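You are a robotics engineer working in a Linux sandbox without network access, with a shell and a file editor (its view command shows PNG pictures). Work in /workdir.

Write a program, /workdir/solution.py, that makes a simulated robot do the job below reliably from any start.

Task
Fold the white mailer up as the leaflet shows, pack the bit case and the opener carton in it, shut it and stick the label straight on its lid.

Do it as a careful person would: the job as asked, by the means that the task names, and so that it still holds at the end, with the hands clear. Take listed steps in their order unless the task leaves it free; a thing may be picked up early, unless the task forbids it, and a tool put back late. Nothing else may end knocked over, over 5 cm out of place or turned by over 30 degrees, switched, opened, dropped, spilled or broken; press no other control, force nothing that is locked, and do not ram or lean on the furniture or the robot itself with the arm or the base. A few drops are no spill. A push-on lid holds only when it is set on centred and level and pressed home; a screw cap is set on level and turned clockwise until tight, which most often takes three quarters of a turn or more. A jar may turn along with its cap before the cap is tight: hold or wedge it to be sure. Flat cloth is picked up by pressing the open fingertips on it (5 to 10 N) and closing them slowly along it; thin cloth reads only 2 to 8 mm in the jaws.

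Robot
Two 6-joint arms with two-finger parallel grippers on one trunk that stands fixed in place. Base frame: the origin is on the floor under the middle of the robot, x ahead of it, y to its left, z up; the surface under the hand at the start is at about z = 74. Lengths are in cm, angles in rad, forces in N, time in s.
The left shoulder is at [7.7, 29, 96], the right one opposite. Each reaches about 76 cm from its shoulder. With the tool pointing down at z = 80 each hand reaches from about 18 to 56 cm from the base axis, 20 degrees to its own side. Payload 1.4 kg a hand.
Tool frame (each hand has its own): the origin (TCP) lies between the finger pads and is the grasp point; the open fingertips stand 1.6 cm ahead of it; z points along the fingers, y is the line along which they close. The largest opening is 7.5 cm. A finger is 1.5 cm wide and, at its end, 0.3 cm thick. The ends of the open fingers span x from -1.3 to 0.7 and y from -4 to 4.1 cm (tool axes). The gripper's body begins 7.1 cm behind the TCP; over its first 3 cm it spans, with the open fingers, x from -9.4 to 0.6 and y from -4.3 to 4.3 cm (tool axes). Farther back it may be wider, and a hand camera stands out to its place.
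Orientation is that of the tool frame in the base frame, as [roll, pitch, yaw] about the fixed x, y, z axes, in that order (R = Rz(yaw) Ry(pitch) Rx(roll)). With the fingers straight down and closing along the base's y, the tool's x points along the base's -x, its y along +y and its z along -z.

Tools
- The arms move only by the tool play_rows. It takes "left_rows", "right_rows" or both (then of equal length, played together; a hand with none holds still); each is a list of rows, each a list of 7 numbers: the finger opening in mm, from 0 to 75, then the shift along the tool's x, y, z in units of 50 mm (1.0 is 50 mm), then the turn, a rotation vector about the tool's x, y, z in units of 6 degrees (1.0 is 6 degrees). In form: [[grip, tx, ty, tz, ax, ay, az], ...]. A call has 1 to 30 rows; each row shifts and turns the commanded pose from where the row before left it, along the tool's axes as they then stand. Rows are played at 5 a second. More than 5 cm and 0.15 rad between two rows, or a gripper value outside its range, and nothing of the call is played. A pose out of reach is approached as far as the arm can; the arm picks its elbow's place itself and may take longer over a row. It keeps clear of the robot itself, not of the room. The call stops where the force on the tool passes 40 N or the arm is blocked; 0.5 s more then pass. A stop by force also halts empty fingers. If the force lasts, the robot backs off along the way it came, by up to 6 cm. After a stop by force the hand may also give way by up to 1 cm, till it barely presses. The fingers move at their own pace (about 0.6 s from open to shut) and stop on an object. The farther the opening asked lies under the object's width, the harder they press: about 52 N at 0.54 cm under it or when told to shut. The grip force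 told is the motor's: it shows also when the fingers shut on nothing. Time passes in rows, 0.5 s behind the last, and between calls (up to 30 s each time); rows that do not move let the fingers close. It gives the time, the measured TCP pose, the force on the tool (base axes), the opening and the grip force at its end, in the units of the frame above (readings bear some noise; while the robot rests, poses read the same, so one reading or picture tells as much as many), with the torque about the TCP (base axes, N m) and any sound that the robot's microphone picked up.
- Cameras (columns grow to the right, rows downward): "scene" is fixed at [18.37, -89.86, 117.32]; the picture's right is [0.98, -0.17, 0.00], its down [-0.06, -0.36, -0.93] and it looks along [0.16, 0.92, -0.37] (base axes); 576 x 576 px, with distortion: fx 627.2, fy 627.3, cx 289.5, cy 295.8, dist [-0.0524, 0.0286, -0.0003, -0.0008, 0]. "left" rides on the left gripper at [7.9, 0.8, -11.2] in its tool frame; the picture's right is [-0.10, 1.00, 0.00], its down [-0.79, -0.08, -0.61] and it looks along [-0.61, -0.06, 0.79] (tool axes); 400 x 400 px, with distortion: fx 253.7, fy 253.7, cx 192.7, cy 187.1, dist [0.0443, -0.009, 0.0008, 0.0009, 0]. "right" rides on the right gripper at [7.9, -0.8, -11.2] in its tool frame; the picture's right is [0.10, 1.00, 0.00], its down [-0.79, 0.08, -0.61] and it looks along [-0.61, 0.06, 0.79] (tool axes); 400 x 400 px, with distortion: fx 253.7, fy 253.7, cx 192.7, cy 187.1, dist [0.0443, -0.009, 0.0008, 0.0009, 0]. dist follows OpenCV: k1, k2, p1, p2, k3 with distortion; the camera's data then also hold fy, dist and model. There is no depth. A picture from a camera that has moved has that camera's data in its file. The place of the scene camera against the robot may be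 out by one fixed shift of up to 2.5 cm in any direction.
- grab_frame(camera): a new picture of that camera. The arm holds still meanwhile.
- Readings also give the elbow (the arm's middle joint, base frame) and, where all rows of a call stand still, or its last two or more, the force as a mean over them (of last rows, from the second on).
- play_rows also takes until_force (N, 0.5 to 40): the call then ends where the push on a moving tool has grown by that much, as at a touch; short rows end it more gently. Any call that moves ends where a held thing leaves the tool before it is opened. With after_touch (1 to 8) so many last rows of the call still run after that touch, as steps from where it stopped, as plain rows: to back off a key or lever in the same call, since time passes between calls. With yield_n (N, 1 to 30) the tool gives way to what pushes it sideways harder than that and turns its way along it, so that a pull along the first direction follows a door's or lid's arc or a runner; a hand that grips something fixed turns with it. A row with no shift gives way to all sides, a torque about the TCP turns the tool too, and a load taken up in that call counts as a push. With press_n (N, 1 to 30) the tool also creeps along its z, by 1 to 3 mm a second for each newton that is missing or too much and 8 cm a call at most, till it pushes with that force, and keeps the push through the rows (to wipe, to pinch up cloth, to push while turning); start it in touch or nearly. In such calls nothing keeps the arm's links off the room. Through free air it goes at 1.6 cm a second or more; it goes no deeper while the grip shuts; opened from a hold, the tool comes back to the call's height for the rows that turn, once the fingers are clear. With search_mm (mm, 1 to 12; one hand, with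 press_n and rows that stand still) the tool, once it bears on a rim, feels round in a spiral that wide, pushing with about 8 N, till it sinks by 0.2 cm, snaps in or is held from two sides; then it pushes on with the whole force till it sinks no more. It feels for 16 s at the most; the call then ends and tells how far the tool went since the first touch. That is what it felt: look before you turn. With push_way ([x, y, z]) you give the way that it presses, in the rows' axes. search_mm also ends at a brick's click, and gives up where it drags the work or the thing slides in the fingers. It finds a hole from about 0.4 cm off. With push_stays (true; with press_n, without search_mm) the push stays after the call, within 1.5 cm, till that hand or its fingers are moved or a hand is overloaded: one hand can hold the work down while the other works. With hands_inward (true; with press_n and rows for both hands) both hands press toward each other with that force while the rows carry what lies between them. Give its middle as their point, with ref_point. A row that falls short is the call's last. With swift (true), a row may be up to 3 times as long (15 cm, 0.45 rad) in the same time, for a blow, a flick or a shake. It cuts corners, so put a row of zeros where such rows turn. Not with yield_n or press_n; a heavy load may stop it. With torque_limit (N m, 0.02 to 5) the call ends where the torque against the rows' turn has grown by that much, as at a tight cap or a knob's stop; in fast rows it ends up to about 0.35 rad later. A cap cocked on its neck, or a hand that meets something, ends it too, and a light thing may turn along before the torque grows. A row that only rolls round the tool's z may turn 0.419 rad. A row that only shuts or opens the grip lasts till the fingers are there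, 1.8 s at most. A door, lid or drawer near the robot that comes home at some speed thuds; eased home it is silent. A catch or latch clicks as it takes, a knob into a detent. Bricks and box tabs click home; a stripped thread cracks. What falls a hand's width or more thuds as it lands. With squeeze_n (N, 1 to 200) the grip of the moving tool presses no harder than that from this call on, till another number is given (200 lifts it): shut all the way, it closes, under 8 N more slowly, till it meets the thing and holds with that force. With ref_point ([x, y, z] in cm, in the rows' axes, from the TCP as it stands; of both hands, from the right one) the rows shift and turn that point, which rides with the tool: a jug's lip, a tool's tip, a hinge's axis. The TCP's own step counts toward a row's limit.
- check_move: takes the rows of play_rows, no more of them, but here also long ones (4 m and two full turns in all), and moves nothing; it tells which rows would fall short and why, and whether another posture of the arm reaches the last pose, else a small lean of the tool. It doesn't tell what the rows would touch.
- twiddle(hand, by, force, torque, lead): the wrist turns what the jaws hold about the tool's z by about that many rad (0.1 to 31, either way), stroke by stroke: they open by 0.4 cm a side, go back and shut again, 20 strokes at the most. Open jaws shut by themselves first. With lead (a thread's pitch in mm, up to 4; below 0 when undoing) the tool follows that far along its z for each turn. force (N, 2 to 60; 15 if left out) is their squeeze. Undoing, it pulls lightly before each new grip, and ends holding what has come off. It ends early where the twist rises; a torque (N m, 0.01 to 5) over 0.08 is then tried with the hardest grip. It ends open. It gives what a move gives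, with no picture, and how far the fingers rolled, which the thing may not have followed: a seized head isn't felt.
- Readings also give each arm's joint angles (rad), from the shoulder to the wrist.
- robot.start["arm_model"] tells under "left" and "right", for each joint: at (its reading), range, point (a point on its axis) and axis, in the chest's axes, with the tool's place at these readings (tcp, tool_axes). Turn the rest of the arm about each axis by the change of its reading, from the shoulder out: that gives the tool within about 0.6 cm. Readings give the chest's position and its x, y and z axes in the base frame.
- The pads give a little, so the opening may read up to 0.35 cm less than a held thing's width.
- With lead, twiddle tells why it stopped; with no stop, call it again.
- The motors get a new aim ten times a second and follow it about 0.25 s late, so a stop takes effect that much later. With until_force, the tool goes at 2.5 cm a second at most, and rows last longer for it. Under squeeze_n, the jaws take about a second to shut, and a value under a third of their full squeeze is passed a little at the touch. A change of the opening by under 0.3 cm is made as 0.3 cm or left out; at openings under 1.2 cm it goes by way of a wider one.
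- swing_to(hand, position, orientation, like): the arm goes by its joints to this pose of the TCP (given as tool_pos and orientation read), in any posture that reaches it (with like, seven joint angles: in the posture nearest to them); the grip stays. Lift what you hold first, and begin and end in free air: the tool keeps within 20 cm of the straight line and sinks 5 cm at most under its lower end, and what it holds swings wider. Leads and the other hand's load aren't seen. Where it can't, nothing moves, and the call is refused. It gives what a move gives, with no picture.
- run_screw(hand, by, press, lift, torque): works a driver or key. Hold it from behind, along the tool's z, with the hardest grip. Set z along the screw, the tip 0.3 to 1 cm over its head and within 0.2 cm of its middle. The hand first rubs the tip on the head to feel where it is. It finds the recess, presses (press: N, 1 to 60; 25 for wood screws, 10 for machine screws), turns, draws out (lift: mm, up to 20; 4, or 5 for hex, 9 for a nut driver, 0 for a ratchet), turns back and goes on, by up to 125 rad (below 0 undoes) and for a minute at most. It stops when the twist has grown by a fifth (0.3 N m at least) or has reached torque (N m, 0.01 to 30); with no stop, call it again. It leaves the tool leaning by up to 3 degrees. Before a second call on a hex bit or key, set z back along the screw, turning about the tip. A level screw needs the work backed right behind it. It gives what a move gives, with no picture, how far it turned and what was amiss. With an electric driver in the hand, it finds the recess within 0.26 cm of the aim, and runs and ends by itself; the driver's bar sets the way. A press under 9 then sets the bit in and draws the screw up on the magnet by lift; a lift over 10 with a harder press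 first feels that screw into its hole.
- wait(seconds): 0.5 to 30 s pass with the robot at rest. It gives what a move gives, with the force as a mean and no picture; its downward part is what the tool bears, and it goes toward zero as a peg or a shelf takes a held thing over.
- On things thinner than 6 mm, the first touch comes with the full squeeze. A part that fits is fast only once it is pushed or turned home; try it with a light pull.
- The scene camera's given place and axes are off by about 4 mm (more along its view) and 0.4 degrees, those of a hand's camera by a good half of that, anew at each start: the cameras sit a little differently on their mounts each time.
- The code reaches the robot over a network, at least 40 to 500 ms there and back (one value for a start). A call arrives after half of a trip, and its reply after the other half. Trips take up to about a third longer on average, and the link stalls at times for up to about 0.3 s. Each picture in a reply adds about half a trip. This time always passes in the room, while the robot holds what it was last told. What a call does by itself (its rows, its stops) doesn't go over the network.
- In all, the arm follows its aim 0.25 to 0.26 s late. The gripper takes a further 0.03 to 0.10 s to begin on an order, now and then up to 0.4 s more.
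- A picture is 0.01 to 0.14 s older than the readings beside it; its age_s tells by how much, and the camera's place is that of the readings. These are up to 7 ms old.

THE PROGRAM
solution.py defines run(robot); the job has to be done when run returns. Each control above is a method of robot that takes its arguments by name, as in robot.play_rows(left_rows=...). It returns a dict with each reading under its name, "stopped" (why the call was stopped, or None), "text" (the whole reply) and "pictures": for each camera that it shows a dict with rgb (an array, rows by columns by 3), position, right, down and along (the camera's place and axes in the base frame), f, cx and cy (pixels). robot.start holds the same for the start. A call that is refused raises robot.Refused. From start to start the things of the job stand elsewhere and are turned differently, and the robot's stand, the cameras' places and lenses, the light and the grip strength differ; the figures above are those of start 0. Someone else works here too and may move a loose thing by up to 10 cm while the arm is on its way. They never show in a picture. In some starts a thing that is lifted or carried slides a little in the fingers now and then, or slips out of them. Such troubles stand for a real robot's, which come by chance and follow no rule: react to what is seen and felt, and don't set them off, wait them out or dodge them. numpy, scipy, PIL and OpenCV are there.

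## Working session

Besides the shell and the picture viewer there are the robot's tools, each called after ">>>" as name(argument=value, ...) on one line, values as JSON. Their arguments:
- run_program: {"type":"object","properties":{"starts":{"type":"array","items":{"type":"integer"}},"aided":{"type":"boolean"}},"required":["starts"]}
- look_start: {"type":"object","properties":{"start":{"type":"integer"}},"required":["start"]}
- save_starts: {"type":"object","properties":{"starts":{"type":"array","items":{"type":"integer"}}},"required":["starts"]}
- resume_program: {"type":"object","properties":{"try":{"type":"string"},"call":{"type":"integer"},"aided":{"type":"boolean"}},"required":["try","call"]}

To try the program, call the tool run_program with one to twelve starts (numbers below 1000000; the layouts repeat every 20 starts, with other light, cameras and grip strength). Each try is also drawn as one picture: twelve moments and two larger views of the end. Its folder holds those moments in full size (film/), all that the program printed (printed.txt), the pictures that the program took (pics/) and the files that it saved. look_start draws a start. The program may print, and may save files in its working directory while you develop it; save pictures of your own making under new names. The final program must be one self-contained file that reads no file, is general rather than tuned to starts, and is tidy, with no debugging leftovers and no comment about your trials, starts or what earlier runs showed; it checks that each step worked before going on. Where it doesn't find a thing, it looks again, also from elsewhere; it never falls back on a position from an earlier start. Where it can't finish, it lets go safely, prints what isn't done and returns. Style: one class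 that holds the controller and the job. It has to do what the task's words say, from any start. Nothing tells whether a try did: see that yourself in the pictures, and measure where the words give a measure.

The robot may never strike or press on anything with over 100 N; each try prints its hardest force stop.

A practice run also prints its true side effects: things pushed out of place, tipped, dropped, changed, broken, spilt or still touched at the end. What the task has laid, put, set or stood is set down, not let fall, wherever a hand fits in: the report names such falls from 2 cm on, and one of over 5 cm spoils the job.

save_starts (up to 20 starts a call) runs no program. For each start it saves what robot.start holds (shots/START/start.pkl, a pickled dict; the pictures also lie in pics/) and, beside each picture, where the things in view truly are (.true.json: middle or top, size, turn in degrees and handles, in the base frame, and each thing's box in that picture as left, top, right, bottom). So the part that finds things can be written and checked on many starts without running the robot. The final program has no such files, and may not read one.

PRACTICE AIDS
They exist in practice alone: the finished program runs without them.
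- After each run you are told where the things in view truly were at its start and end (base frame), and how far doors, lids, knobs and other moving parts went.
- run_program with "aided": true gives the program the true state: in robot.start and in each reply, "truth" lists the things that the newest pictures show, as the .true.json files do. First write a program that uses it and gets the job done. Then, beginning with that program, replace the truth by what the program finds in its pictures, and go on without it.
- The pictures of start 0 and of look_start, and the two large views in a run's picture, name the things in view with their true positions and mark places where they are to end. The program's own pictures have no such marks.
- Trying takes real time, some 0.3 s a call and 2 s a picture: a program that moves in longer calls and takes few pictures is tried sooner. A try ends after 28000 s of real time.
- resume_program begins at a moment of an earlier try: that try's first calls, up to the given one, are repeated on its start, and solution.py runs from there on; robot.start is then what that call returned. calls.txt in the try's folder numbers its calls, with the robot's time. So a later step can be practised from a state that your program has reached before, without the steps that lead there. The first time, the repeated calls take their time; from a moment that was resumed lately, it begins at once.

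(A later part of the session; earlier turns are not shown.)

>>> run_program(starts=[248,249,250,251,252,253,254,255,256,257,258,259])

```text
start 248: the program ran to its end; ended at 820 s after 498 calls; force stops 0; side effects: none; picture: runs/156_start248/film.png
truly, at the start (base frame, cm): white mailer middle [32.5, -19.2, 74.1], turned -97.0 degrees; bit case middle [27.9, 25.7, 74.9], turned 101.0 degrees; white mailer inside top [32.9, -19.3, 74.3], turned -97.0 degrees; opener carton middle [44.0, 16.5, 74.9], turned -174.0 degrees; label middle [36.6, -44.3, 81.5], turned -97.0 degrees; white mailer right back ear middle [39.5, -31.5, 74.1], turned to 0.0 degrees (shut 90.0, open 0.0); label feeder middle [40.9, -44.8, 77.7], turned -97.0 degrees; white mailer right outer wall middle [31.0, -31.6, 74.1], turned to -0.0 degrees (shut 90.0, open 0.0); white mailer right wall top middle [30.6, -35.1, 74.1], turned to 0.0 degrees (shut 90.0, open 0.0); white mailer right inner wall middle [30.2, -38.5, 74.1], turned to 0.0 degrees (shut 90.0, open 0.0); white mailer left inner wall middle [34.8, 0.0, 74.1], turned to 0.0 degrees (shut 90.0, open 0.0); white mailer left wall top middle [34.4, -3.4, 74.1], turned to 0.0 degrees (shut 90.0, open 0.0); white mailer left front ear middle [25.5, -6.9, 74.1], turned to -0.0 degrees (shut 90.0, open 0.0); white mailer right lid wing middle [48.1, -31.7, 74.1], turned to 0.0 degrees (shut 90.0, open 0.0); white mailer left outer wall middle [34.0, -6.8, 74.1], turned to -0.0 degrees (shut 90.0, open 0.0); white mailer right front ear middle [22.8, -29.5, 74.1], turned to -0.0 degrees (shut 90.0, open 0.0)
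truly, at the end (base frame, cm): label middle [38.7, 8.1, 80.4], turned -80.0 degrees; white mailer right wall top middle [40.4, 0.8, 80.5], turned to 79.8 degrees (shut 90.0, open 0.0); white mailer left wall top middle [36.8, 18.4, 80.5], turned to 78.1 degrees (shut 90.0, open 0.0); white mailer right outer wall middle [40.4, 0.4, 77.3], turned to 89.6 degrees (shut 90.0, open 0.0); white mailer left outer wall middle [36.7, 18.8, 77.3], turned to 89.7 degrees (shut 90.0, open 0.0); white mailer right front ear middle [37.3, 0.1, 77.2], turned to 89.5 degrees (shut 90.0, open 0.0); white mailer right inner wall middle [40.3, 1.1, 77.5], turned to 99.4 degrees (shut 90.0, open 0.0); white mailer left inner wall middle [36.9, 18.1, 77.5], turned to 101.1 degrees (shut 90.0, open 0.0); white mailer right lid wing middle [40.3, 1.7, 77.9], turned to 92.7 degrees (shut 90.0, open 0.0); white mailer left lid wing middle [37.2, 17.3, 77.9], turned to 98.1 degrees (shut 90.0, open 0.0); white mailer lid middle [38.6, 9.6, 80.2], turned to 91.7 degrees (shut 90.0, open 0.0); white mailer tuck flap middle [33.6, 8.6, 77.2], turned to 87.8 degrees (shut 90.0, open 0.0); white mailer front wall middle [33.2, 8.5, 77.3], turned to 88.6 degrees (shut 90.0, open 0.0); white mailer back wall middle [43.8, 10.7, 77.3], turned to 90.8 degrees (shut 90.0, open 0.0); white mailer leaflet middle [71.3, -17.9, 87.3], turned -82.0 degrees; label feeder middle [40.9, -44.8, 77.7], turned -97.0 degrees
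truly, parts that move: white mailer right back ear turns from 90 (shut) to 0 (open) degrees: 0 at the start, -76.3 to 149.8 on the way, 89.5 at the end; white mailer right outer wall turns from 90 (shut) to 0 (open) degrees: -0 at the start, -0 to 90.4 on the way, 89.6 at the end; white mailer right wall top turns from 90 (shut) to 0 (open) degrees: 0 at the start, 0 to 89.1 on the way, 79.8 at the end; white mailer right inner wall turns from 90 (shut) to 0 (open) degrees: 0 at the start, 0 to 118 on the way, 99.4 at the end; white mailer left inner wall turns from 90 (shut) to 0 (open) degrees: 0 at the start, 0 to 118.2 on the way, 101.1 at the end; white mailer left wall top turns from 90 (shut) to 0 (open) degrees: 0 at the start, -0.2 to 80.2 on the way, 78.1 at the end; white mailer left front ear turns from 90 (shut) to 0 (open) degrees: -0 at the start, -72.2 to 146.3 on the way, 89.5 at the end; white mailer right lid wing turns from 90 (shut) to 0 (open) degrees: 0 at the start, 0 to 161 on the way, 92.7 at the end

start 249: the program ran to its end; ended at 820 s after 498 calls; force stops 0; side effects: none; picture: runs/156_start249/film.png
truly, at the start (base frame, cm): white mailer middle [33.1, -10.9, 74.1], turned -72.0 degrees; bit case middle [36.1, 20.3, 74.9], turned 162.0 degrees; white mailer inside top [33.5, -10.7, 74.3], turned -72.0 degrees; opener carton middle [46.6, 31.9, 74.9], turned 83.0 degrees; label middle [41.4, -47.6, 81.5], turned -55.0 degrees; white mailer left inner wall middle [27.1, 7.6, 74.1], turned to 0.0 degrees (shut 90.0, open 0.0); white mailer left wall top middle [28.1, 4.3, 74.1], turned to 0.0 degrees (shut 90.0, open 0.0); white mailer left outer wall middle [29.2, 1.0, 74.1], turned to -0.0 degrees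 (shut 90.0, open 0.0); white mailer left back ear middle [37.6, 2.6, 74.1], turned to 0.0 degrees (shut 90.0, open 0.0); white mailer right outer wall middle [37.1, -22.7, 74.1], turned to -0.0 degrees (shut 90.0, open 0.0); white mailer right front ear middle [28.7, -24.3, 74.1], turned to -0.0 degrees (shut 90.0, open 0.0); white mailer right wall top middle [38.2, -26.0, 74.1], turned to 0.0 degrees (shut 90.0, open 0.0); white mailer right inner wall middle [39.2, -29.3, 74.1], turned to 0.0 degrees (shut 90.0, open 0.0); white mailer left lid wing middle [46.0, 4.4, 74.1], turned to 0.0 degrees (shut 90.0, open 0.0); white mailer front wall middle [25.1, -13.5, 74.1], turned to 0.0 degrees (shut 90.0, open 0.0); white mailer right back ear middle [44.7, -19.0, 74.1], turned to 0.0 degrees (shut 90.0, open 0.0)
truly, at the end (base frame, cm): label middle [38.9, 8.4, 80.4], turned -78.0 degrees; white mailer left wall top middle [36.3, 18.8, 80.5], turned to 79.1 degrees (shut 90.0, open 0.0); white mailer right wall top middle [40.4, 1.3, 80.5], turned to 79.9 degrees (shut 90.0, open 0.0); white mailer left outer wall middle [36.2, 19.1, 77.3], turned to 89.7 degrees (shut 90.0, open 0.0); white mailer right outer wall middle [40.5, 0.9, 77.3], turned to 89.6 degrees (shut 90.0, open 0.0); white mailer left inner wall middle [36.4, 18.5, 77.5], turned to 100.1 degrees (shut 90.0, open 0.0); white mailer right inner wall middle [40.3, 1.6, 77.5], turned to 99.3 degrees (shut 90.0, open 0.0); white mailer right lid wing middle [40.3, 2.1, 77.9], turned to 90.9 degrees (shut 90.0, open 0.0); white mailer left lid wing middle [36.7, 17.7, 77.9], turned to 98.6 degrees (shut 90.0, open 0.0); white mailer lid middle [38.4, 10.1, 80.2], turned to 91.7 degrees (shut 90.0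, open 0.0); white mailer tuck flap middle [33.3, 8.9, 77.2], turned to 87.8 degrees (shut 90.0, open 0.0); white mailer front wall middle [33.0, 8.8, 77.3], turned to 89.5 degrees (shut 90.0, open 0.0); white mailer back wall middle [43.5, 11.3, 77.3], turned to 90.8 degrees (shut 90.0, open 0.0); white mailer leaflet middle [75.7, -20.8, 87.3], turned -85.0 degrees; label feeder middle [44.9, -45.2, 77.7], turned -55.0 degrees
truly, parts that move: white mailer left inner wall turns from 90 (shut) to 0 (open) degrees: 0 at the start, 0 to 118.5 on the way, 100.1 at the end; white mailer left wall top turns from 90 (shut) to 0 (open) degrees: 0 at the start, 0 to 80.7 on the way, 79.1 at the end; white mailer left outer wall turns from 90 (shut) to 0 (open) degrees: -0 at the start, -0 to 90.4 on the way, 89.7 at the end; white mailer left back ear turns from 90 (shut) to 0 (open) degrees: 0 at the start, -75.6 to 143.1 on the way, 89.5 at the end; white mailer right outer wall turns from 90 (shut) to 0 (open) degrees: -0 at the start, -0 to 90.4 on the way, 89.6 at the end; white mailer right front ear turns from 90 (shut) to 0 (open) degrees: -0 at the start, -70.8 to 145.1 on the way, 89.5 at the end; white mailer right wall top turns from 90 (shut) to 0 (open) degrees: 0 at the start, 0 to 89.2 on the way, 79.9 at the end; white mailer right inner wall turns from 90 (shut) to 0 (open) degrees: 0 at the start, 0 to 107.4 on the way, 99.3 at the end

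start 250: the program ran to its end; ended at 904 s after 471 calls; force stops 0; side effects: none; picture: runs/156_start250/film.png
truly, at the start (base frame, cm): white mailer middle [27.8, -0.1, 74.1], turned -93.0 degrees; bit case middle [35.3, 36.3, 74.9], turned 27.0 degrees; white mailer inside top [28.2, -0.1, 74.3], turned -93.0 degrees; opener carton middle [41.3, 25.1, 74.9], turned -177.0 degrees; label middle [36.4, -41.9, 81.5], turned -75.0 degrees; white mailer right outer wall middle [27.2, -12.6, 74.1], turned to -0.0 degrees (shut 90.0, open 0.0); white mailer right front ear middle [18.9, -11.1, 74.1], turned to -0.0 degrees (shut 90.0, open 0.0); white mailer front wall middle [19.3, 0.3, 74.1], turned to 0.0 degrees (shut 90.0, open 0.0); white mailer right wall top middle [27.1, -16.1, 74.1], turned to 0.0 degrees (shut 90.0, open 0.0); white mailer left wall top middle [28.6, 15.9, 74.1], turned to 0.0 degrees (shut 90.0, open 0.0); white mailer right back ear middle [35.7, -11.9, 74.1], turned to 0.0 degrees (shut 90.0, open 0.0); white mailer back wall middle [36.4, -0.5, 74.1], turned to -0.0 degrees (shut 90.0, open 0.0); white mailer left inner wall middle [28.8, 19.3, 74.1], turned to 0.0 degrees (shut 90.0, open 0.0); white mailer left outer wall middle [28.4, 12.4, 74.1], turned to -0.0 degrees (shut 90.0, open 0.0); white mailer right inner wall middle [26.9, -19.5, 74.1], turned to 0.0 degrees (shut 90.0, open 0.0); white mailer left back ear middle [36.8, 10.9, 74.1], turned to 0.0 degrees (shut 90.0, open 0.0)
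truly, at the end (base frame, cm): white mailer middle [39.3, 10.0, 74.1], turned -79.0 degrees; label middle [39.8, 8.1, 80.4], turned -80.0 degrees; white mailer right wall top middle [41.0, 1.2, 80.5], turned to 80.0 degrees (shut 90.0, open 0.0); white mailer left wall top middle [37.6, 18.9, 80.5], turned to 78.7 degrees (shut 90.0, open 0.0); white mailer right outer wall middle [41.1, 0.8, 77.3], turned to 89.6 degrees (shut 90.0, open 0.0); white mailer left outer wall middle [37.5, 19.2, 77.3], turned to 89.7 degrees (shut 90.0, open 0.0); white mailer right inner wall middle [40.9, 1.5, 77.5], turned to 99.3 degrees (shut 90.0, open 0.0); white mailer left inner wall middle [37.6, 18.5, 77.5], turned to 100.5 degrees (shut 90.0, open 0.0); white mailer right lid wing middle [41.0, 2.2, 77.9], turned to 94.7 degrees (shut 90.0, open 0.0); white mailer left lid wing middle [38.0, 17.8, 77.9], turned to 98.7 degrees (shut 90.0, open 0.0); white mailer lid middle [39.4, 10.0, 80.2], turned to 92.2 degrees (shut 90.0, open 0.0); white mailer tuck flap middle [34.3, 9.0, 77.2], turned to 87.4 degrees (shut 90.0, open 0.0); white mailer front wall middle [34.0, 9.0, 77.3], turned to 90.1 degrees (shut 90.0, open 0.0); white mailer back wall middle [44.6, 11.0, 77.3], turned to 90.4 degrees (shut 90.0, open 0.0); white mailer leaflet middle [72.1, -2.8, 87.3], turned -97.0 degrees; label feeder middle [40.5, -40.8, 77.7], turned -75.0 degrees
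truly, parts that move: white mailer right outer wall turns from 90 (shut) to 0 (open) degrees: -0 at the start, -0 to 90.4 on the way, 89.6 at the end; white mailer right front ear turns from 90 (shut) to 0 (open) degrees: -0 at the start, -70.3 to 147.8 on the way, 89.5 at the end; white mailer front wall turns from 90 (shut) to 0 (open) degrees: 0 at the start, 0 to 158.6 on the way, 90.1 at the end; white mailer right wall top turns from 90 (shut) to 0 (open) degrees: 0 at the start, 0 to 90.5 on the way, 80 at the end; white mailer left wall top turns from 90 (shut) to 0 (open) degrees: 0 at the start, 0 to 82.6 on the way, 78.7 at the end; white mailer right back ear turns from 90 (shut) to 0 (open) degrees: 0 at the start, -76.6 to 153.6 on the way, 89.5 at the end; white mailer back wall turns from 90 (shut) to 0 (open) degrees: -0 at the start, -0 to 162.2 on the way, 90.4 at the end; white mailer left inner wall turns from 90 (shut) to 0 (open) degrees: 0 at the start, 0 to 118.2 on the way, 100.5 at the end

start 251: the program ran to its end; ended at 986 s after 469 calls; force stops 0; side effects: none; picture: runs/156_start251/film.png
truly, at the start (base frame, cm): white mailer middle [37.8, 2.7, 74.1], turned -87.0 degrees; bit case middle [37.4, 34.9, 74.9], turned -164.0 degrees; white mailer inside top [38.2, 2.7, 74.3], turned -87.0 degrees; opener carton middle [54.1, 35.6, 74.9], turned -175.0 degrees; label middle [50.2, -30.5, 81.5], turned -74.0 degrees; white mailer left front ear middle [28.8, 13.6, 74.1], turned to -0.0 degrees (shut 90.0, open 0.0); white mailer right front ear middle [29.9, -9.1, 74.1], turned to -0.0 degrees (shut 90.0, open 0.0); white mailer front wall middle [29.3, 2.3, 74.1], turned to 0.0 degrees (shut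 90.0, open 0.0); white mailer left outer wall middle [37.2, 15.1, 74.1], turned to -0.0 degrees (shut 90.0, open 0.0); white mailer left wall top middle [37.0, 18.6, 74.1], turned to 0.0 degrees (shut 90.0, open 0.0); white mailer left inner wall middle [36.9, 22.1, 74.1], turned to 0.0 degrees (shut 90.0, open 0.0); white mailer right outer wall middle [38.4, -9.8, 74.1], turned to -0.0 degrees (shut 90.0, open 0.0); white mailer right wall top middle [38.5, -13.3, 74.1], turned to 0.0 degrees (shut 90.0, open 0.0); white mailer right inner wall middle [38.7, -16.7, 74.1], turned to 0.0 degrees (shut 90.0, open 0.0); white mailer left back ear middle [45.6, 14.4, 74.1], turned to 0.0 degrees (shut 90.0, open 0.0); white mailer right back ear middle [46.7, -8.3, 74.1], turned to 0.0 degrees (shut 90.0, open 0.0)
truly, at the end (base frame, cm): label middle [38.5, 8.7, 80.4], turned -81.0 degrees; white mailer right wall top middle [39.8, 2.0, 80.5], turned to 80.1 degrees (shut 90.0, open 0.0); white mailer left wall top middle [36.7, 19.8, 80.5], turned to 78.8 degrees (shut 90.0, open 0.0); white mailer right outer wall middle [39.9, 1.7, 77.3], turned to 89.6 degrees (shut 90.0, open 0.0); white mailer left outer wall middle [36.7, 20.1, 77.3], turned to 89.7 degrees (shut 90.0, open 0.0); white mailer right inner wall middle [39.8, 2.4, 77.5], turned to 99.2 degrees (shut 90.0, open 0.0); white mailer left inner wall middle [36.8, 19.4, 77.5], turned to 100.5 degrees (shut 90.0, open 0.0); white mailer left front ear middle [33.7, 19.3, 77.2], turned to 89.5 degrees (shut 90.0, open 0.0); white mailer right lid wing middle [39.9, 2.9, 77.9], turned to 92.0 degrees (shut 90.0, open 0.0); white mailer left lid wing middle [37.1, 18.6, 77.9], turned to 99.8 degrees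 (shut 90.0, open 0.0); white mailer lid middle [38.4, 10.9, 80.2], turned to 92.0 degrees (shut 90.0, open 0.0); white mailer tuck flap middle [33.3, 10.0, 77.2], turned to 87.5 degrees (shut 90.0, open 0.0); white mailer front wall middle [32.9, 10.0, 77.3], turned to 89.0 degrees (shut 90.0, open 0.0); white mailer back wall middle [43.6, 11.8, 77.3], turned to 90.5 degrees (shut 90.0, open 0.0); label feeder middle [54.3, -29.3, 77.7], turned -74.0 degrees; white mailer leaflet middle [81.3, 0.9, 87.3], turned -96.0 degrees
truly, parts that move: white mailer left front ear turns from 90 (shut) to 0 (open) degrees: -0 at the start, -68.7 to 145.5 on the way, 89.5 at the end; white mailer right front ear turns from 90 (shut) to 0 (open) degrees: -0 at the start, -68.7 to 146 on the way, 89.5 at the end; white mailer front wall turns from 90 (shut) to 0 (open) degrees: 0 at the start, -0.2 to 158.2 on the way, 89 at the end; white mailer left outer wall turns from 90 (shut) to 0 (open) degrees: -0 at the start, -0 to 90.4 on the way, 89.7 at the end; white mailer left wall top turns from 90 (shut) to 0 (open) degrees: 0 at the start, 0 to 83.1 on the way, 78.8 at the end; white mailer left inner wall turns from 90 (shut) to 0 (open) degrees: 0 at the start, 0 to 117 on the way, 100.5 at the end; white mailer right outer wall turns from 90 (shut) to 0 (open) degrees: -0 at the start, -0 to 90.4 on the way, 89.6 at the end; white mailer right wall top turns from 90 (shut) to 0 (open) degrees: 0 at the start, 0 to 90.6 on the way, 80.1 at the end

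start 252: the program ran to its end; ended at 816 s after 457 calls; force stops 0; side effects: none; picture: runs/156_start252/film.png
truly, at the start (base frame, cm): white mailer middle [38.8, 7.4, 74.1], turned -66.0 degrees; bit case middle [44.0, 38.2, 74.9], turned -105.0 degrees; white mailer inside top [39.2, 7.6, 74.3], turned -66.0 degrees; opener carton middle [55.4, 41.9, 74.9], turned 43.0 degrees; label middle [48.9, -24.9, 81.5], turned -109.0 degrees; white mailer left inner wall middle [30.8, 25.1, 74.1], turned to 0.0 degrees (shut 90.0, open 0.0); white mailer left wall top middle [32.3, 22.0, 74.1], turned to 0.0 degrees (shut 90.0, open 0.0); white mailer left outer wall middle [33.7, 18.8, 74.1], turned to -0.0 degrees (shut 90.0, open 0.0); white mailer front wall middle [31.1, 3.9, 74.1], turned to 0.0 degrees (shut 90.0, open 0.0); white mailer left front ear middle [26.5, 14.3, 74.1], turned to -0.0 degrees (shut 90.0, open 0.0); white mailer left back ear middle [41.8, 21.2, 74.1], turned to 0.0 degrees (shut 90.0, open 0.0); white mailer right front ear middle [35.9, -6.4, 74.1], turned to -0.0 degrees (shut 90.0, open 0.0); white mailer right outer wall middle [44.0, -4.0, 74.1], turned to -0.0 degrees (shut 90.0, open 0.0); white mailer left lid wing middle [50.0, 24.0, 74.1], turned to 0.0 degrees (shut 90.0, open 0.0); white mailer right wall top middle [45.4, -7.2, 74.1], turned to 0.0 degrees (shut 90.0, open 0.0); white mailer back wall middle [46.7, 10.9, 74.1], turned to -0.0 degrees (shut 90.0, open 0.0)
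truly, at the end (base frame, cm): white mailer middle [39.2, 9.1, 74.1], turned -81.0 degrees; label middle [39.2, 7.2, 80.4], turned -82.0 degrees; white mailer right wall top middle [40.6, 0.2, 80.5], turned to 80.4 degrees (shut 90.0, open 0.0); white mailer left wall top middle [37.9, 18.0, 80.5], turned to 79.0 degrees (shut 90.0, open 0.0); white mailer right outer wall middle [40.6, -0.1, 77.3], turned to 89.6 degrees (shut 90.0, open 0.0); white mailer right inner wall middle [40.5, 0.6, 77.5], turned to 98.8 degrees (shut 90.0, open 0.0); white mailer right lid wing middle [40.5, 1.3, 77.9], turned to 97.3 degrees (shut 90.0, open 0.0); white mailer left outer wall middle [37.8, 18.3, 77.3], turned to 89.7 degrees (shut 90.0, open 0.0); white mailer left inner wall middle [37.9, 17.6, 77.5], turned to 100.2 degrees (shut 90.0, open 0.0); white mailer left lid wing middle [38.1, 17.1, 77.9], turned to 93.1 degrees (shut 90.0, open 0.0); label feeder middle [53.0, -26.3, 77.7], turned -109.0 degrees; white mailer lid middle [39.3, 9.1, 80.2], turned to 91.3 degrees (shut 90.0, open 0.0); white mailer tuck flap middle [34.1, 8.3, 77.2], turned to 88.3 degrees (shut 90.0, open 0.0); white mailer front wall middle [33.8, 8.3, 77.3], turned to 89.1 degrees (shut 90.0, open 0.0); white mailer back wall middle [44.5, 9.9, 77.3], turned to 91.2 degrees (shut 90.0, open 0.0)
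truly, parts that move: white mailer left inner wall turns from 90 (shut) to 0 (open) degrees: 0 at the start, 0 to 119.3 on the way, 100.2 at the end; white mailer left wall top turns from 90 (shut) to 0 (open) degrees: 0 at the start, 0 to 80.4 on the way, 79 at the end; white mailer left outer wall turns from 90 (shut) to 0 (open) degrees: -0 at the start, -0 to 90.4 on the way, 89.7 at the end; white mailer front wall turns from 90 (shut) to 0 (open) degrees: 0 at the start, 0 to 156.3 on the way, 89.1 at the end; white mailer left front ear turns from 90 (shut) to 0 (open) degrees: -0 at the start, -62.7 to 146.8 on the way, 89.5 at the end; white mailer left back ear turns from 90 (shut) to 0 (open) degrees: 0 at the start, -77.6 to 144 on the way, 89.5 at the end; white mailer right front ear turns from 90 (shut) to 0 (open) degrees: -0 at the start, -62.7 to 147.5 on the way, 89.5 at the end; white mailer right outer wall turns from 90 (shut) to 0 (open) degrees: -0 at the start, -0.1 to 90.4 on the way, 89.6 at the end

start 253: the program ran to its end; ended at 795 s after 497 calls; force stops 0; side effects: none; picture: runs/156_start253/film.png
truly, at the start (base frame, cm): white mailer middle [29.1, -16.5, 74.1], turned -91.0 degrees; bit case middle [28.8, 18.5, 74.9], turned -10.0 degrees; white mailer inside top [29.5, -16.5, 74.3], turned -91.0 degrees; opener carton middle [45.7, 14.4, 74.9], turned 13.0 degrees; label middle [41.2, -51.6, 81.5], turned -70.0 degrees; white mailer left inner wall middle [29.3, 2.9, 74.1], turned to 0.0 degrees (shut 90.0, open 0.0); white mailer left wall top middle [29.3, -0.5, 74.1], turned to 0.0 degrees (shut 90.0, open 0.0); white mailer left outer wall middle [29.2, -4.0, 74.1], turned to -0.0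 degrees (shut 90.0, open 0.0); white mailer left front ear middle [20.8, -5.0, 74.1], turned to -0.0 degrees (shut 90.0, open 0.0); white mailer left back ear middle [37.6, -5.2, 74.1], turned to 0.0 degrees (shut 90.0, open 0.0); white mailer right outer wall middle [28.9, -29.0, 74.1], turned to -0.0 degrees (shut 90.0, open 0.0); white mailer right wall top middle [28.9, -32.5, 74.1], turned to 0.0 degrees (shut 90.0, open 0.0); white mailer right back ear middle [37.3, -28.0, 74.1], turned to 0.0 degrees (shut 90.0, open 0.0); white mailer right front ear middle [20.5, -27.8, 74.1], turned to -0.0 degrees (shut 90.0, open 0.0); white mailer right inner wall middle [28.8, -35.9, 74.1], turned to 0.0 degrees (shut 90.0, open 0.0); white mailer back wall middle [37.6, -16.6, 74.1], turned to -0.0 degrees (shut 90.0, open 0.0)
truly, at the end (base frame, cm): white mailer middle [38.8, 10.3, 74.1], turned -79.0 degrees; label middle [39.8, 8.9, 80.4], turned -80.0 degrees; white mailer left wall top middle [37.0, 19.2, 80.5], turned to 78.6 degrees (shut 90.0, open 0.0); white mailer right wall top middle [40.6, 1.5, 80.5], turned to 79.8 degrees (shut 90.0, open 0.0); white mailer left outer wall middle [36.9, 19.5, 77.3], turned to 89.7 degrees (shut 90.0, open 0.0); white mailer right outer wall middle [40.6, 1.2, 77.3], turned to 89.6 degrees (shut 90.0, open 0.0); white mailer left inner wall middle [37.1, 18.8, 77.5], turned to 100.6 degrees (shut 90.0, open 0.0); white mailer right inner wall middle [40.5, 1.9, 77.5], turned to 99.4 degrees (shut 90.0, open 0.0); white mailer right lid wing middle [40.5, 2.4, 77.9], turned to 92.7 degrees (shut 90.0, open 0.0); white mailer left lid wing middle [37.4, 18.0, 77.9], turned to 100.9 degrees (shut 90.0, open 0.0);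 white mailer lid middle [38.8, 10.3, 80.2], turned to 91.5 degrees (shut 90.0, open 0.0); white mailer tuck flap middle [33.7, 9.3, 77.2], turned to 88.1 degrees (shut 90.0, open 0.0); white mailer front wall middle [33.4, 9.3, 77.3], turned to 89.4 degrees (shut 90.0, open 0.0); white mailer back wall middle [44.0, 11.4, 77.3], turned to 91.0 degrees (shut 90.0, open 0.0); white mailer leaflet middle [70.8, -7.2, 87.3], turned -85.0 degrees; label feeder middle [45.2, -50.1, 77.7], turned -70.0 degrees
truly, parts that move: white mailer left inner wall turns from 90 (shut) to 0 (open) degrees: 0 at the start, 0 to 120.2 on the way, 100.6 at the end; white mailer left wall top turns from 90 (shut) to 0 (open) degrees: 0 at the start, 0 to 80.6 on the way, 78.6 at the end; white mailer left outer wall turns from 90 (shut) to 0 (open) degrees: -0 at the start, -0 to 90.4 on the way, 89.7 at the end; white mailer left front ear turns from 90 (shut) to 0 (open) degrees: -0 at the start, -68.3 to 147.2 on the way, 89.5 at the end; white mailer left back ear turns from 90 (shut) to 0 (open) degrees: 0 at the start, -76 to 146.9 on the way, 89.5 at the end; white mailer right outer wall turns from 90 (shut) to 0 (open) degrees: -0 at the start, -0 to 90.4 on the way, 89.6 at the end; white mailer right wall top turns from 90 (shut) to 0 (open) degrees: 0 at the start, 0 to 89.3 on the way, 79.8 at the end; white mailer right back ear turns from 90 (shut) to 0 (open) degrees: 0 at the start, -76 to 149.4 on the way, 89.5 at the end

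start 254: the program ran to its end; ended at 792 s after 525 calls; force stops 0; side effects: none; picture: runs/156_start254/film.png
truly, at the start (base frame, cm): white mailer middle [27.5, -1.0, 74.1], turned -116.0 degrees; bit case middle [28.3, 39.4, 74.9], turned 137.0 degrees; white mailer inside top [27.8, -1.2, 74.3], turned -116.0 degrees; opener carton middle [44.1, 27.5, 74.9], turned 78.0 degrees; label middle [41.5, -29.1, 81.5], turned -100.0 degrees; white mailer right outer wall middle [22.0, -12.2, 74.1], turned to -0.0 degrees (shut 90.0, open 0.0); white mailer back wall middle [35.2, -4.7, 74.1], turned to -0.0 degrees (shut 90.0, open 0.0); white mailer right back ear middle [30.0, -14.9, 74.1], turned to 0.0 degrees (shut 90.0, open 0.0); white mailer left inner wall middle [36.0, 16.5, 74.1], turned to 0.0 degrees (shut 90.0, open 0.0); white mailer front wall middle [19.8, 2.7, 74.1], turned to 0.0 degrees (shut 90.0, open 0.0); white mailer right wall top middle [20.5, -15.4, 74.1], turned to 0.0 degrees (shut 90.0, open 0.0); white mailer right front ear middle [14.9, -7.5, 74.1], turned to -0.0 degrees (shut 90.0, open 0.0); white mailer left wall top middle [34.5, 13.4, 74.1], turned to 0.0 degrees (shut 90.0, open 0.0); white mailer right inner wall middle [19.0, -18.4, 74.1], turned to 0.0 degrees (shut 90.0, open 0.0); white mailer lid middle [42.7, -8.4, 74.1], turned to -0.0 degrees (shut 90.0, open 0.0); white mailer right lid wing middle [38.1, -17.9, 74.1], turned to 0.0 degrees (shut 90.0, open 0.0)
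truly, at the end (base frame, cm): white mailer middle [39.1, 7.8, 74.1], turned -85.0 degrees; label middle [38.8, 5.9, 80.4], turned -85.0 degrees; white mailer right wall top middle [39.9, -1.2, 80.5], turned to 79.5 degrees (shut 90.0, open 0.0); white mailer left wall top middle [38.2, 16.8, 80.5], turned to 80.4 degrees (shut 90.0, open 0.0); white mailer right outer wall middle [39.9, -1.5, 77.3], turned to 89.7 degrees (shut 90.0, open 0.0); white mailer left outer wall middle [38.2, 17.1, 77.3], turned to 89.6 degrees (shut 90.0, open 0.0); white mailer right inner wall middle [39.9, -0.8, 77.5], turned to 99.7 degrees (shut 90.0, open 0.0); white mailer right lid wing middle [39.9, 0.0, 77.9], turned to 98.0 degrees (shut 90.0, open 0.0); white mailer left inner wall middle [38.3, 16.4, 77.5], turned to 98.8 degrees (shut 90.0, open 0.0); white mailer left lid wing middle [38.4, 16.0, 77.9], turned to 90.0 degrees (shut 90.0, open 0.0); label feeder middle [45.8, -29.8, 77.7], turned -100.0 degrees; white mailer lid middle [39.1, 7.8, 80.2], turned to 91.5 degrees (shut 90.0, open 0.0); white mailer tuck flap middle [34.0, 7.3, 77.2], turned to 88.1 degrees (shut 90.0, open 0.0); white mailer front wall middle [33.7, 7.3, 77.3], turned to 89.3 degrees (shut 90.0, open 0.0); white mailer back wall middle [44.4, 8.3, 77.3], turned to 91.1 degrees (shut 90.0, open 0.0); white mailer leaflet middle [70.6, -7.9, 87.3], turned -99.0 degrees
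truly, parts that move: white mailer right outer wall turns from 90 (shut) to 0 (open) degrees: -0 at the start, -0 to 90.4 on the way, 89.7 at the end; white mailer back wall turns from 90 (shut) to 0 (open) degrees: -0 at the start, -0 to 162.2 on the way, 91.1 at the end; white mailer right back ear turns from 90 (shut) to 0 (open) degrees: 0 at the start, -75.8 to 148 on the way, 89.5 at the end; white mailer left inner wall turns from 90 (shut) to 0 (open) degrees: 0 at the start, 0 to 119 on the way, 98.8 at the end; white mailer front wall turns from 90 (shut) to 0 (open) degrees: 0 at the start, 0 to 158 on the way, 89.3 at the end; white mailer right wall top turns from 90 (shut) to 0 (open) degrees: 0 at the start, 0 to 89.9 on the way, 79.5 at the end; white mailer right front ear turns from 90 (shut) to 0 (open) degrees: -0 at the start, -68.1 to 146.6 on the way, 89.5 at the end; white mailer left wall top turns from 90 (shut) to 0 (open) degrees: 0 at the start, 0 to 82.7 on the way, 80.4 at the end

start 255: the program ran to its end; ended at 828 s after 531 calls; force stops 0; side effects: none; picture: runs/156_start255/film.png
truly, at the start (base frame, cm): white mailer middle [42.8, -1.0, 74.1], turned -81.0 degrees; bit case middle [43.3, 35.4, 74.9], turned -88.0 degrees; white mailer inside top [43.2, -0.9, 74.3], turned -81.0 degrees; opener carton middle [55.3, 29.2, 74.9], turned 121.0 degrees; label middle [47.6, -40.4, 81.5], turned -59.0 degrees; white mailer left front ear middle [32.8, 9.1, 74.1], turned to -0.0 degrees (shut 90.0, open 0.0); white mailer left wall top middle [40.4, 14.9, 74.1], turned to 0.0 degrees (shut 90.0, open 0.0); white mailer left inner wall middle [39.9, 18.2, 74.1], turned to 0.0 degrees (shut 90.0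, open 0.0); white mailer left outer wall middle [41.0, 11.4, 74.1], turned to -0.0 degrees (shut 90.0, open 0.0); white mailer right front ear middle [36.2, -13.4, 74.1], turned to -0.0 degrees (shut 90.0, open 0.0); white mailer front wall middle [34.4, -2.2, 74.1], turned to 0.0 degrees (shut 90.0, open 0.0); white mailer left back ear middle [49.4, 11.5, 74.1], turned to 0.0 degrees (shut 90.0, open 0.0); white mailer right outer wall middle [44.7, -13.3, 74.1], turned to -0.0 degrees (shut 90.0, open 0.0); white mailer right wall top middle [45.2, -16.8, 74.1], turned to 0.0 degrees (shut 90.0, open 0.0); white mailer back wall middle [51.3, 0.3, 74.1], turned to -0.0 degrees (shut 90.0, open 0.0); white mailer right inner wall middle [45.7, -20.2, 74.1], turned to 0.0 degrees (shut 90.0, open 0.0)
truly, at the end (base frame, cm): white mailer middle [39.1, 7.8, 74.1], turned -85.0 degrees; label middle [39.4, 6.0, 80.4], turned -86.0 degrees; white mailer right wall top middle [39.9, -1.2, 80.5], turned to 79.7 degrees (shut 90.0, open 0.0); white mailer left wall top middle [38.4, 16.7, 80.5], turned to 78.2 degrees (shut 90.0, open 0.0); white mailer right outer wall middle [39.9, -1.6, 77.3], turned to 89.6 degrees (shut 90.0, open 0.0); white mailer right inner wall middle [39.9, -0.9, 77.5], turned to 99.6 degrees (shut 90.0, open 0.0); white mailer left outer wall middle [38.3, 17.1, 77.3], turned to 89.7 degrees (shut 90.0, open 0.0); white mailer right lid wing middle [40.0, -0.1, 77.9], turned to 97.6 degrees (shut 90.0, open 0.0); white mailer left inner wall middle [38.4, 16.4, 77.5], turned to 101.0 degrees (shut 90.0, open 0.0); white mailer lid middle [39.2, 7.8, 80.2], turned to 92.1 degrees (shut 90.0, open 0.0); white mailer tuck flap middle [34.1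, 7.3, 77.2], turned to 87.4 degrees (shut 90.0, open 0.0); white mailer front wall middle [33.8, 7.3, 77.3], turned to 90.0 degrees (shut 90.0, open 0.0); white mailer back wall middle [44.5, 8.2, 77.3], turned to 90.5 degrees (shut 90.0, open 0.0); label feeder middle [51.3, -38.2, 77.7], turned -59.0 degrees; white mailer leaflet middle [82.1, -11.1, 87.3], turned -97.0 degrees
truly, parts that move: white mailer left front ear turns from 90 (shut) to 0 (open) degrees: -0 at the start, -70.6 to 142.9 on the way, 89.5 at the end; white mailer left wall top turns from 90 (shut) to 0 (open) degrees: 0 at the start, 0 to 80.4 on the way, 78.2 at the end; white mailer left inner wall turns from 90 (shut) to 0 (open) degrees: 0 at the start, 0 to 117 on the way, 101 at the end; white mailer left outer wall turns from 90 (shut) to 0 (open) degrees: -0 at the start, -0 to 90.4 on the way, 89.7 at the end; white mailer right front ear turns from 90 (shut) to 0 (open) degrees: -0 at the start, -70.6 to 145.9 on the way, 89.5 at the end; white mailer front wall turns from 90 (shut) to 0 (open) degrees: 0 at the start, -0.1 to 158.7 on the way, 90 at the end; white mailer left back ear turns from 90 (shut) to 0 (open) degrees: 0 at the start, -77.8 to 149.3 on the way, 89.5 at the end; white mailer right outer wall turns from 90 (shut) to 0 (open) degrees: -0 at the start, -0 to 90.4 on the way, 89.6 at the end
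Trying to make room: the bit case slipped from the fingers.
Trying to pack the bit case: the bit case is not seen where it was.

start 256: the program ran to its end; ended at 868 s after 500 calls; force stops 0; side effects: none; picture: runs/156_start256/film.png
truly, at the start (base frame, cm): white mailer middle [28.6, -7.8, 74.1], turned -104.0 degrees; bit case middle [32.8, 22.7, 74.9], turned 145.0 degrees; white mailer inside top [29.0, -7.8, 74.3], turned -104.0 degrees; opener carton middle [45.7, 32.7, 74.9], turned 54.0 degrees; label middle [40.2, -45.8, 81.5], turned -78.0 degrees; white mailer left inner wall middle [33.3, 11.1, 74.1], turned to 0.0 degrees (shut 90.0, open 0.0); white mailer left wall top middle [32.5, 7.8, 74.1], turned to 0.0 degrees (shut 90.0, open 0.0); white mailer left outer wall middle [31.6, 4.4, 74.1], turned to -0.0 degrees (shut 90.0, open 0.0); white mailer left front ear middle [23.2, 5.3, 74.1], turned to -0.0 degrees (shut 90.0, open 0.0); white mailer right outer wall middle [25.6, -19.9, 74.1], turned to -0.0 degrees (shut 90.0, open 0.0); white mailer right back ear middle [34.0, -20.8, 74.1], turned to 0.0 degrees (shut 90.0, open 0.0); white mailer left back ear middle [39.5, 1.3, 74.1], turned to 0.0 degrees (shut 90.0, open 0.0); white mailer back wall middle [36.9, -9.8, 74.1], turned to -0.0 degrees (shut 90.0, open 0.0); white mailer right wall top middle [24.8, -23.3, 74.1], turned to 0.0 degrees (shut 90.0, open 0.0); white mailer right front ear middle [17.7, -16.8, 74.1], turned to -0.0 degrees (shut 90.0, open 0.0); white mailer front wall middle [20.4, -5.7, 74.1], turned to 0.0 degrees (shut 90.0, open 0.0)
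truly, at the end (base frame, cm): white mailer middle [38.7, 9.6, 74.1], turned -78.0 degrees; label middle [39.1, 7.8, 80.4], turned -79.0 degrees; white mailer right wall top middle [40.5, 0.8, 80.5], turned to 79.8 degrees (shut 90.0, open 0.0); white mailer left wall top middle [36.9, 18.4, 80.5], turned to 79.5 degrees (shut 90.0, open 0.0); white mailer left outer wall middle [36.8, 18.7, 77.3], turned to 89.6 degrees (shut 90.0, open 0.0); white mailer right outer wall middle [40.6, 0.4, 77.3], turned to 89.6 degrees (shut 90.0, open 0.0); white mailer left inner wall middle [37.0, 18.1, 77.5], turned to 99.8 degrees (shut 90.0, open 0.0); white mailer right inner wall middle [40.4, 1.1, 77.5], turned to 99.4 degrees (shut 90.0, open 0.0); white mailer right lid wing middle [40.4, 1.7, 77.9], turned to 93.2 degrees (shut 90.0, open 0.0); white mailer lid middle [38.7, 9.6, 80.2], turned to 91.3 degrees (shut 90.0, open 0.0); white mailer front wall middle [33.3, 8.5, 77.3], turned to 88.9 degrees (shut 90.0, open 0.0); white mailer tuck flap middle [33.7, 8.6, 77.2], turned to 88.3 degrees (shut 90.0, open 0.0); white mailer back wall middle [43.9, 10.7, 77.3], turned to 91.2 degrees (shut 90.0, open 0.0); white mailer leaflet middle [71.8, -7.2, 87.3], turned -86.0 degrees; label feeder middle [44.4, -44.9, 77.7], turned -78.0 degrees
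truly, parts that move: white mailer left inner wall turns from 90 (shut) to 0 (open) degrees: 0 at the start, 0 to 111.8 on the way, 99.8 at the end; white mailer left wall top turns from 90 (shut) to 0 (open) degrees: 0 at the start, 0 to 81.1 on the way, 79.5 at the end; white mailer left outer wall turns from 90 (shut) to 0 (open) degrees: -0 at the start, -0 to 90.4 on the way, 89.6 at the end; white mailer left front ear turns from 90 (shut) to 0 (open) degrees: -0 at the start, -69.4 to 138.9 on the way, 89.5 at the end; white mailer right outer wall turns from 90 (shut) to 0 (open) degrees: -0 at the start, -0.1 to 90.4 on the way, 89.6 at the end; white mailer right back ear turns from 90 (shut) to 0 (open) degrees: 0 at the start, -75.7 to 148.8 on the way, 89.5 at the end; white mailer left back ear turns from 90 (shut) to 0 (open) degrees: 0 at the start, -75.7 to 144.3 on the way, 89.5 at the end; white mailer back wall turns from 90 (shut) to 0 (open) degrees: -0 at the start, -0 to 161.8 on the way, 91.2 at the end

start 257: the program ran to its end; ended at 788 s after 529 calls; force stops 0; side effects: none; picture: runs/156_start257/film.png
truly, at the start (base frame, cm): white mailer middle [31.2, -1.3, 74.1], turned -100.0 degrees; bit case middle [27.2, 28.8, 74.9], turned -17.0 degrees; white mailer inside top [31.6, -1.4, 74.3], turned -100.0 degrees; opener carton middle [43.7, 27.7, 74.9], turned -177.0 degrees; label middle [44.2, -35.1, 81.5], turned -123.0 degrees; white mailer right outer wall middle [29.1, -13.6, 74.1], turned to -0.0 degrees (shut 90.0, open 0.0); white mailer right back ear middle [37.5, -14.0, 74.1], turned to 0.0 degrees (shut 90.0, open 0.0); white mailer right wall top middle [28.4, -17.0, 74.1], turned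 to 0.0 degrees (shut 90.0, open 0.0); white mailer back wall middle [39.7, -2.8, 74.1], turned to -0.0 degrees (shut 90.0, open 0.0); white mailer right front ear middle [21.0, -11.0, 74.1], turned to -0.0 degrees (shut 90.0, open 0.0); white mailer right inner wall middle [27.8, -20.4, 74.1], turned to 0.0 degrees (shut 90.0, open 0.0); white mailer front wall middle [22.8, 0.2, 74.1], turned to 0.0 degrees (shut 90.0, open 0.0); white mailer right lid wing middle [46.1, -14.6, 74.1], turned to 0.0 degrees (shut 90.0, open 0.0); white mailer lid middle [47.9, -4.3, 74.1], turned to -0.0 degrees (shut 90.0, open 0.0); white mailer left wall top middle [34.0, 14.4, 74.1], turned to 0.0 degrees (shut 90.0, open 0.0); white mailer left inner wall middle [34.6, 17.8, 74.1], turned to 0.0 degrees (shut 90.0, open 0.0)
truly, at the end (base frame, cm): label middle [38.9, 8.4, 80.4], turned -79.0 degrees; white mailer right wall top middle [40.4, 1.5, 80.5], turned to 79.4 degrees (shut 90.0, open 0.0); white mailer left wall top middle [36.5, 19.1, 80.5], turned to 78.1 degrees (shut 90.0, open 0.0); white mailer right outer wall middle [40.5, 1.1, 77.3], turned to 89.7 degrees (shut 90.0, open 0.0); white mailer left outer wall middle [36.4, 19.4, 77.3], turned to 89.7 degrees (shut 90.0, open 0.0); white mailer right inner wall middle [40.3, 1.8, 77.5], turned to 99.8 degrees (shut 90.0, open 0.0); white mailer right lid wing middle [40.3, 2.4, 77.9], turned to 92.4 degrees (shut 90.0, open 0.0); white mailer left inner wall middle [36.5, 18.7, 77.5], turned to 101.1 degrees (shut 90.0, open 0.0); white mailer left lid wing middle [36.8, 18.0, 77.9], turned to 97.6 degrees (shut 90.0, open 0.0); white mailer lid middle [38.5, 10.3, 80.2], turned to 91.3 degrees (shut 90.0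, open 0.0); white mailer tuck flap middle [33.4, 9.1, 77.2], turned to 88.3 degrees (shut 90.0, open 0.0); white mailer front wall middle [33.1, 9.1, 77.3], turned to 89.1 degrees (shut 90.0, open 0.0); white mailer back wall middle [43.6, 11.4, 77.3], turned to 91.2 degrees (shut 90.0, open 0.0); label feeder middle [47.8, -37.5, 77.7], turned -123.0 degrees; white mailer leaflet middle [72.2, -2.5, 87.3], turned -105.0 degrees
truly, parts that move: white mailer right outer wall turns from 90 (shut) to 0 (open) degrees: -0 at the start, -0 to 90.4 on the way, 89.7 at the end; white mailer right back ear turns from 90 (shut) to 0 (open) degrees: 0 at the start, -75.9 to 154.7 on the way, 89.5 at the end; white mailer right wall top turns from 90 (shut) to 0 (open) degrees: 0 at the start, 0 to 88.6 on the way, 79.4 at the end; white mailer back wall turns from 90 (shut) to 0 (open) degrees: -0 at the start, -0 to 162.2 on the way, 91.2 at the end; white mailer right front ear turns from 90 (shut) to 0 (open) degrees: -0 at the start, -66.9 to 145.8 on the way, 89.5 at the end; white mailer right inner wall turns from 90 (shut) to 0 (open) degrees: 0 at the start, 0 to 118.6 on the way, 99.8 at the end; white mailer front wall turns from 90 (shut) to 0 (open) degrees: 0 at the start, 0 to 157.6 on the way, 89.1 at the end; white mailer right lid wing turns from 90 (shut) to 0 (open) degrees: 0 at the start, 0 to 159.3 on the way, 92.4 at the end
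Trying to pack the bit case: the bit case is not seen where it was.

start 258: the program ran to its end; ended at 820 s after 505 calls; force stops 0; side effects: none; picture: runs/156_start258/film.png
truly, at the start (base frame, cm): white mailer middle [32.4, -14.1, 74.1], turned -94.0 degrees; bit case middle [30.2, 26.9, 74.9], turned -120.0 degrees; white mailer inside top [32.8, -14.1, 74.3], turned -94.0 degrees; opener carton middle [43.7, 27.2, 74.9], turned -145.0 degrees; label middle [37.3, -42.8, 81.5], turned -74.0 degrees; white mailer left inner wall middle [33.9, 5.3, 74.1], turned to 0.0 degrees (shut 90.0, open 0.0); white mailer right outer wall middle [31.5, -26.5, 74.1], turned to -0.0 degrees (shut 90.0, open 0.0); white mailer right back ear middle [39.9, -26.0, 74.1], turned to 0.0 degrees (shut 90.0, open 0.0); white mailer left wall top middle [33.6, 1.9, 74.1], turned to 0.0 degrees (shut 90.0, open 0.0); white mailer right wall top middle [31.2, -30.0, 74.1], turned to 0.0 degrees (shut 90.0, open 0.0); white mailer back wall middle [41.0, -14.7, 74.1], turned to -0.0 degrees (shut 90.0, open 0.0); white mailer right front ear middle [23.2, -24.8, 74.1], turned to -0.0 degrees (shut 90.0, open 0.0); white mailer right inner wall middle [30.9, -33.4, 74.1], turned to 0.0 degrees (shut 90.0, open 0.0); white mailer left outer wall middle [33.4, -1.6, 74.1], turned to -0.0 degrees (shut 90.0, open 0.0); white mailer front wall middle [23.9, -13.4, 74.1], turned to 0.0 degrees (shut 90.0, open 0.0); white mailer left front ear middle [24.9, -2.1, 74.1], turned to -0.0 degrees (shut 90.0, open 0.0)
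truly, at the end (base frame, cm): white mailer middle [38.6, 9.2, 74.1], turned -80.0 degrees; label middle [39.1, 7.5, 80.4], turned -81.0 degrees; white mailer right wall top middle [40.1, 0.3, 80.5], turned to 79.7 degrees (shut 90.0, open 0.0); white mailer left wall top middle [37.0, 18.1, 80.5], turned to 78.6 degrees (shut 90.0, open 0.0); white mailer right outer wall middle [40.2, 0.0, 77.3], turned to 89.6 degrees (shut 90.0, open 0.0); white mailer left outer wall middle [37.0, 18.4, 77.3], turned to 89.7 degrees (shut 90.0, open 0.0); white mailer right inner wall middle [40.1, 0.7, 77.5], turned to 99.5 degrees (shut 90.0, open 0.0); white mailer left inner wall middle [37.1, 17.7, 77.5], turned to 100.7 degrees (shut 90.0, open 0.0); white mailer right lid wing middle [40.1, 1.3, 77.9], turned to 94.3 degrees (shut 90.0, open 0.0); white mailer lid middle [38.7, 9.2, 80.2], turned to 91.7 degrees (shut 90.0, open 0.0); white mailer tuck flap middle [33.5, 8.3, 77.2], turned to 87.8 degrees (shut 90.0, open 0.0); white mailer front wall middle [33.2, 8.2, 77.3], turned to 89.6 degrees (shut 90.0, open 0.0); white mailer back wall middle [43.9, 10.1, 77.3], turned to 90.8 degrees (shut 90.0, open 0.0); label feeder middle [41.4, -41.6, 77.7], turned -74.0 degrees; white mailer leaflet middle [72.2, -5.7, 87.3], turned -83.0 degrees
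truly, parts that move: white mailer left inner wall turns from 90 (shut) to 0 (open) degrees: 0 at the start, 0 to 117.2 on the way, 100.7 at the end; white mailer right outer wall turns from 90 (shut) to 0 (open) degrees: -0 at the start, -0 to 90.4 on the way, 89.6 at the end; white mailer right back ear turns from 90 (shut) to 0 (open) degrees: 0 at the start, -76 to 150.9 on the way, 89.5 at the end; white mailer left wall top turns from 90 (shut) to 0 (open) degrees: 0 at the start, 0 to 80.4 on the way, 78.6 at the end; white mailer right wall top turns from 90 (shut) to 0 (open) degrees: 0 at the start, 0 to 89.2 on the way, 79.7 at the end; white mailer back wall turns from 90 (shut) to 0 (open) degrees: -0 at the start, -0 to 162.2 on the way, 90.8 at the end; white mailer right front ear turns from 90 (shut) to 0 (open) degrees: -0 at the start, -69.8 to 145.1 on the way, 89.5 at the end; white mailer right inner wall turns from 90 (shut) to 0 (open) degrees: 0 at the start, 0 to 117.3 on the way, 99.5 at the end

start 259: the program ran to its end; ended at 755 s after 484 calls; force stops 0; side effects: none; picture: runs/156_start259/film.png
truly, at the start (base frame, cm): white mailer middle [40.9, -11.5, 74.1], turned -59.0 degrees; bit case middle [45.6, 32.0, 74.9], turned 14.0 degrees; white mailer inside top [41.2, -11.3, 74.3], turned -59.0 degrees; opener carton middle [52.5, 23.3, 74.9], turned -169.0 degrees; label middle [50.0, -42.5, 81.5], turned -65.0 degrees; white mailer front wall middle [33.6, -15.9, 74.1], turned to 0.0 degrees (shut 90.0, open 0.0); white mailer left inner wall middle [30.8, 5.1, 74.1], turned to 0.0 degrees (shut 90.0, open 0.0); white mailer left wall top middle [32.6, 2.2, 74.1], turned to 0.0 degrees (shut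 90.0, open 0.0); white mailer left front ear middle [27.8, -6.2, 74.1], turned to -0.0 degrees (shut 90.0, open 0.0); white mailer left outer wall middle [34.4, -0.8, 74.1], turned to -0.0 degrees (shut 90.0, open 0.0); white mailer left back ear middle [42.2, 2.6, 74.1], turned to 0.0 degrees (shut 90.0, open 0.0); white mailer right front ear middle [39.6, -25.6, 74.1], turned to -0.0 degrees (shut 90.0, open 0.0); white mailer left lid wing middle [49.9, 6.3, 74.1], turned to 0.0 degrees (shut 90.0, open 0.0); white mailer back wall middle [48.2, -7.0, 74.1], turned to -0.0 degrees (shut 90.0, open 0.0); white mailer right outer wall middle [47.4, -22.2, 74.1], turned to -0.0 degrees (shut 90.0, open 0.0); white mailer right wall top middle [49.2, -25.2, 74.1], turned to 0.0 degrees (shut 90.0, open 0.0)
truly, at the end (base frame, cm): label middle [39.4, 9.1, 80.4], turned -75.0 degrees; white mailer left wall top middle [36.4, 19.4, 80.5], turned to 78.5 degrees (shut 90.0, open 0.0); white mailer right wall top middle [40.9, 2.0, 80.5], turned to 79.9 degrees (shut 90.0, open 0.0); white mailer left outer wall middle [36.3, 19.7, 77.3], turned to 89.7 degrees (shut 90.0, open 0.0); white mailer right outer wall middle [41.0, 1.6, 77.3], turned to 89.6 degrees (shut 90.0, open 0.0); white mailer left inner wall middle [36.5, 19.0, 77.5], turned to 100.8 degrees (shut 90.0, open 0.0); white mailer right inner wall middle [40.8, 2.3, 77.5], turned to 99.4 degrees (shut 90.0, open 0.0); white mailer right lid wing middle [40.8, 2.9, 77.9], turned to 93.6 degrees (shut 90.0, open 0.0); white mailer lid middle [38.7, 10.7, 80.2], turned to 91.7 degrees (shut 90.0, open 0.0); white mailer front wall middle [33.4, 9.3, 77.3], turned to 89.6 degrees (shut 90.0, open 0.0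); white mailer tuck flap middle [33.7, 9.4, 77.2], turned to 87.8 degrees (shut 90.0, open 0.0); white mailer back wall middle [43.8, 12.0, 77.3], turned to 90.8 degrees (shut 90.0, open 0.0); label feeder middle [53.9, -40.7, 77.7], turned -65.0 degrees; white mailer leaflet middle [81.5, -5.4, 87.3], turned -101.0 degrees
truly, parts that move: white mailer front wall turns from 90 (shut) to 0 (open) degrees: 0 at the start, 0 to 158.2 on the way, 89.6 at the end; white mailer left inner wall turns from 90 (shut) to 0 (open) degrees: 0 at the start, 0 to 118.6 on the way, 100.8 at the end; white mailer left wall top turns from 90 (shut) to 0 (open) degrees: 0 at the start, 0 to 80.5 on the way, 78.5 at the end; white mailer left front ear turns from 90 (shut) to 0 (open) degrees: -0 at the start, -68.9 to 143.5 on the way, 89.5 at the end; white mailer left outer wall turns from 90 (shut) to 0 (open) degrees: -0 at the start, -0 to 90.4 on the way, 89.7 at the end; white mailer left back ear turns from 90 (shut) to 0 (open) degrees: 0 at the start, -78.2 to 149.5 on the way, 89.5 at the end; white mailer right front ear turns from 90 (shut) to 0 (open) degrees: -0 at the start, -68.9 to 147.5 on the way, 89.5 at the end; white mailer left lid wing turns from 90 (shut) to 0 (open) degrees: 0 at the start, 0 to 166.9 on the way, 98.3 at the end
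```

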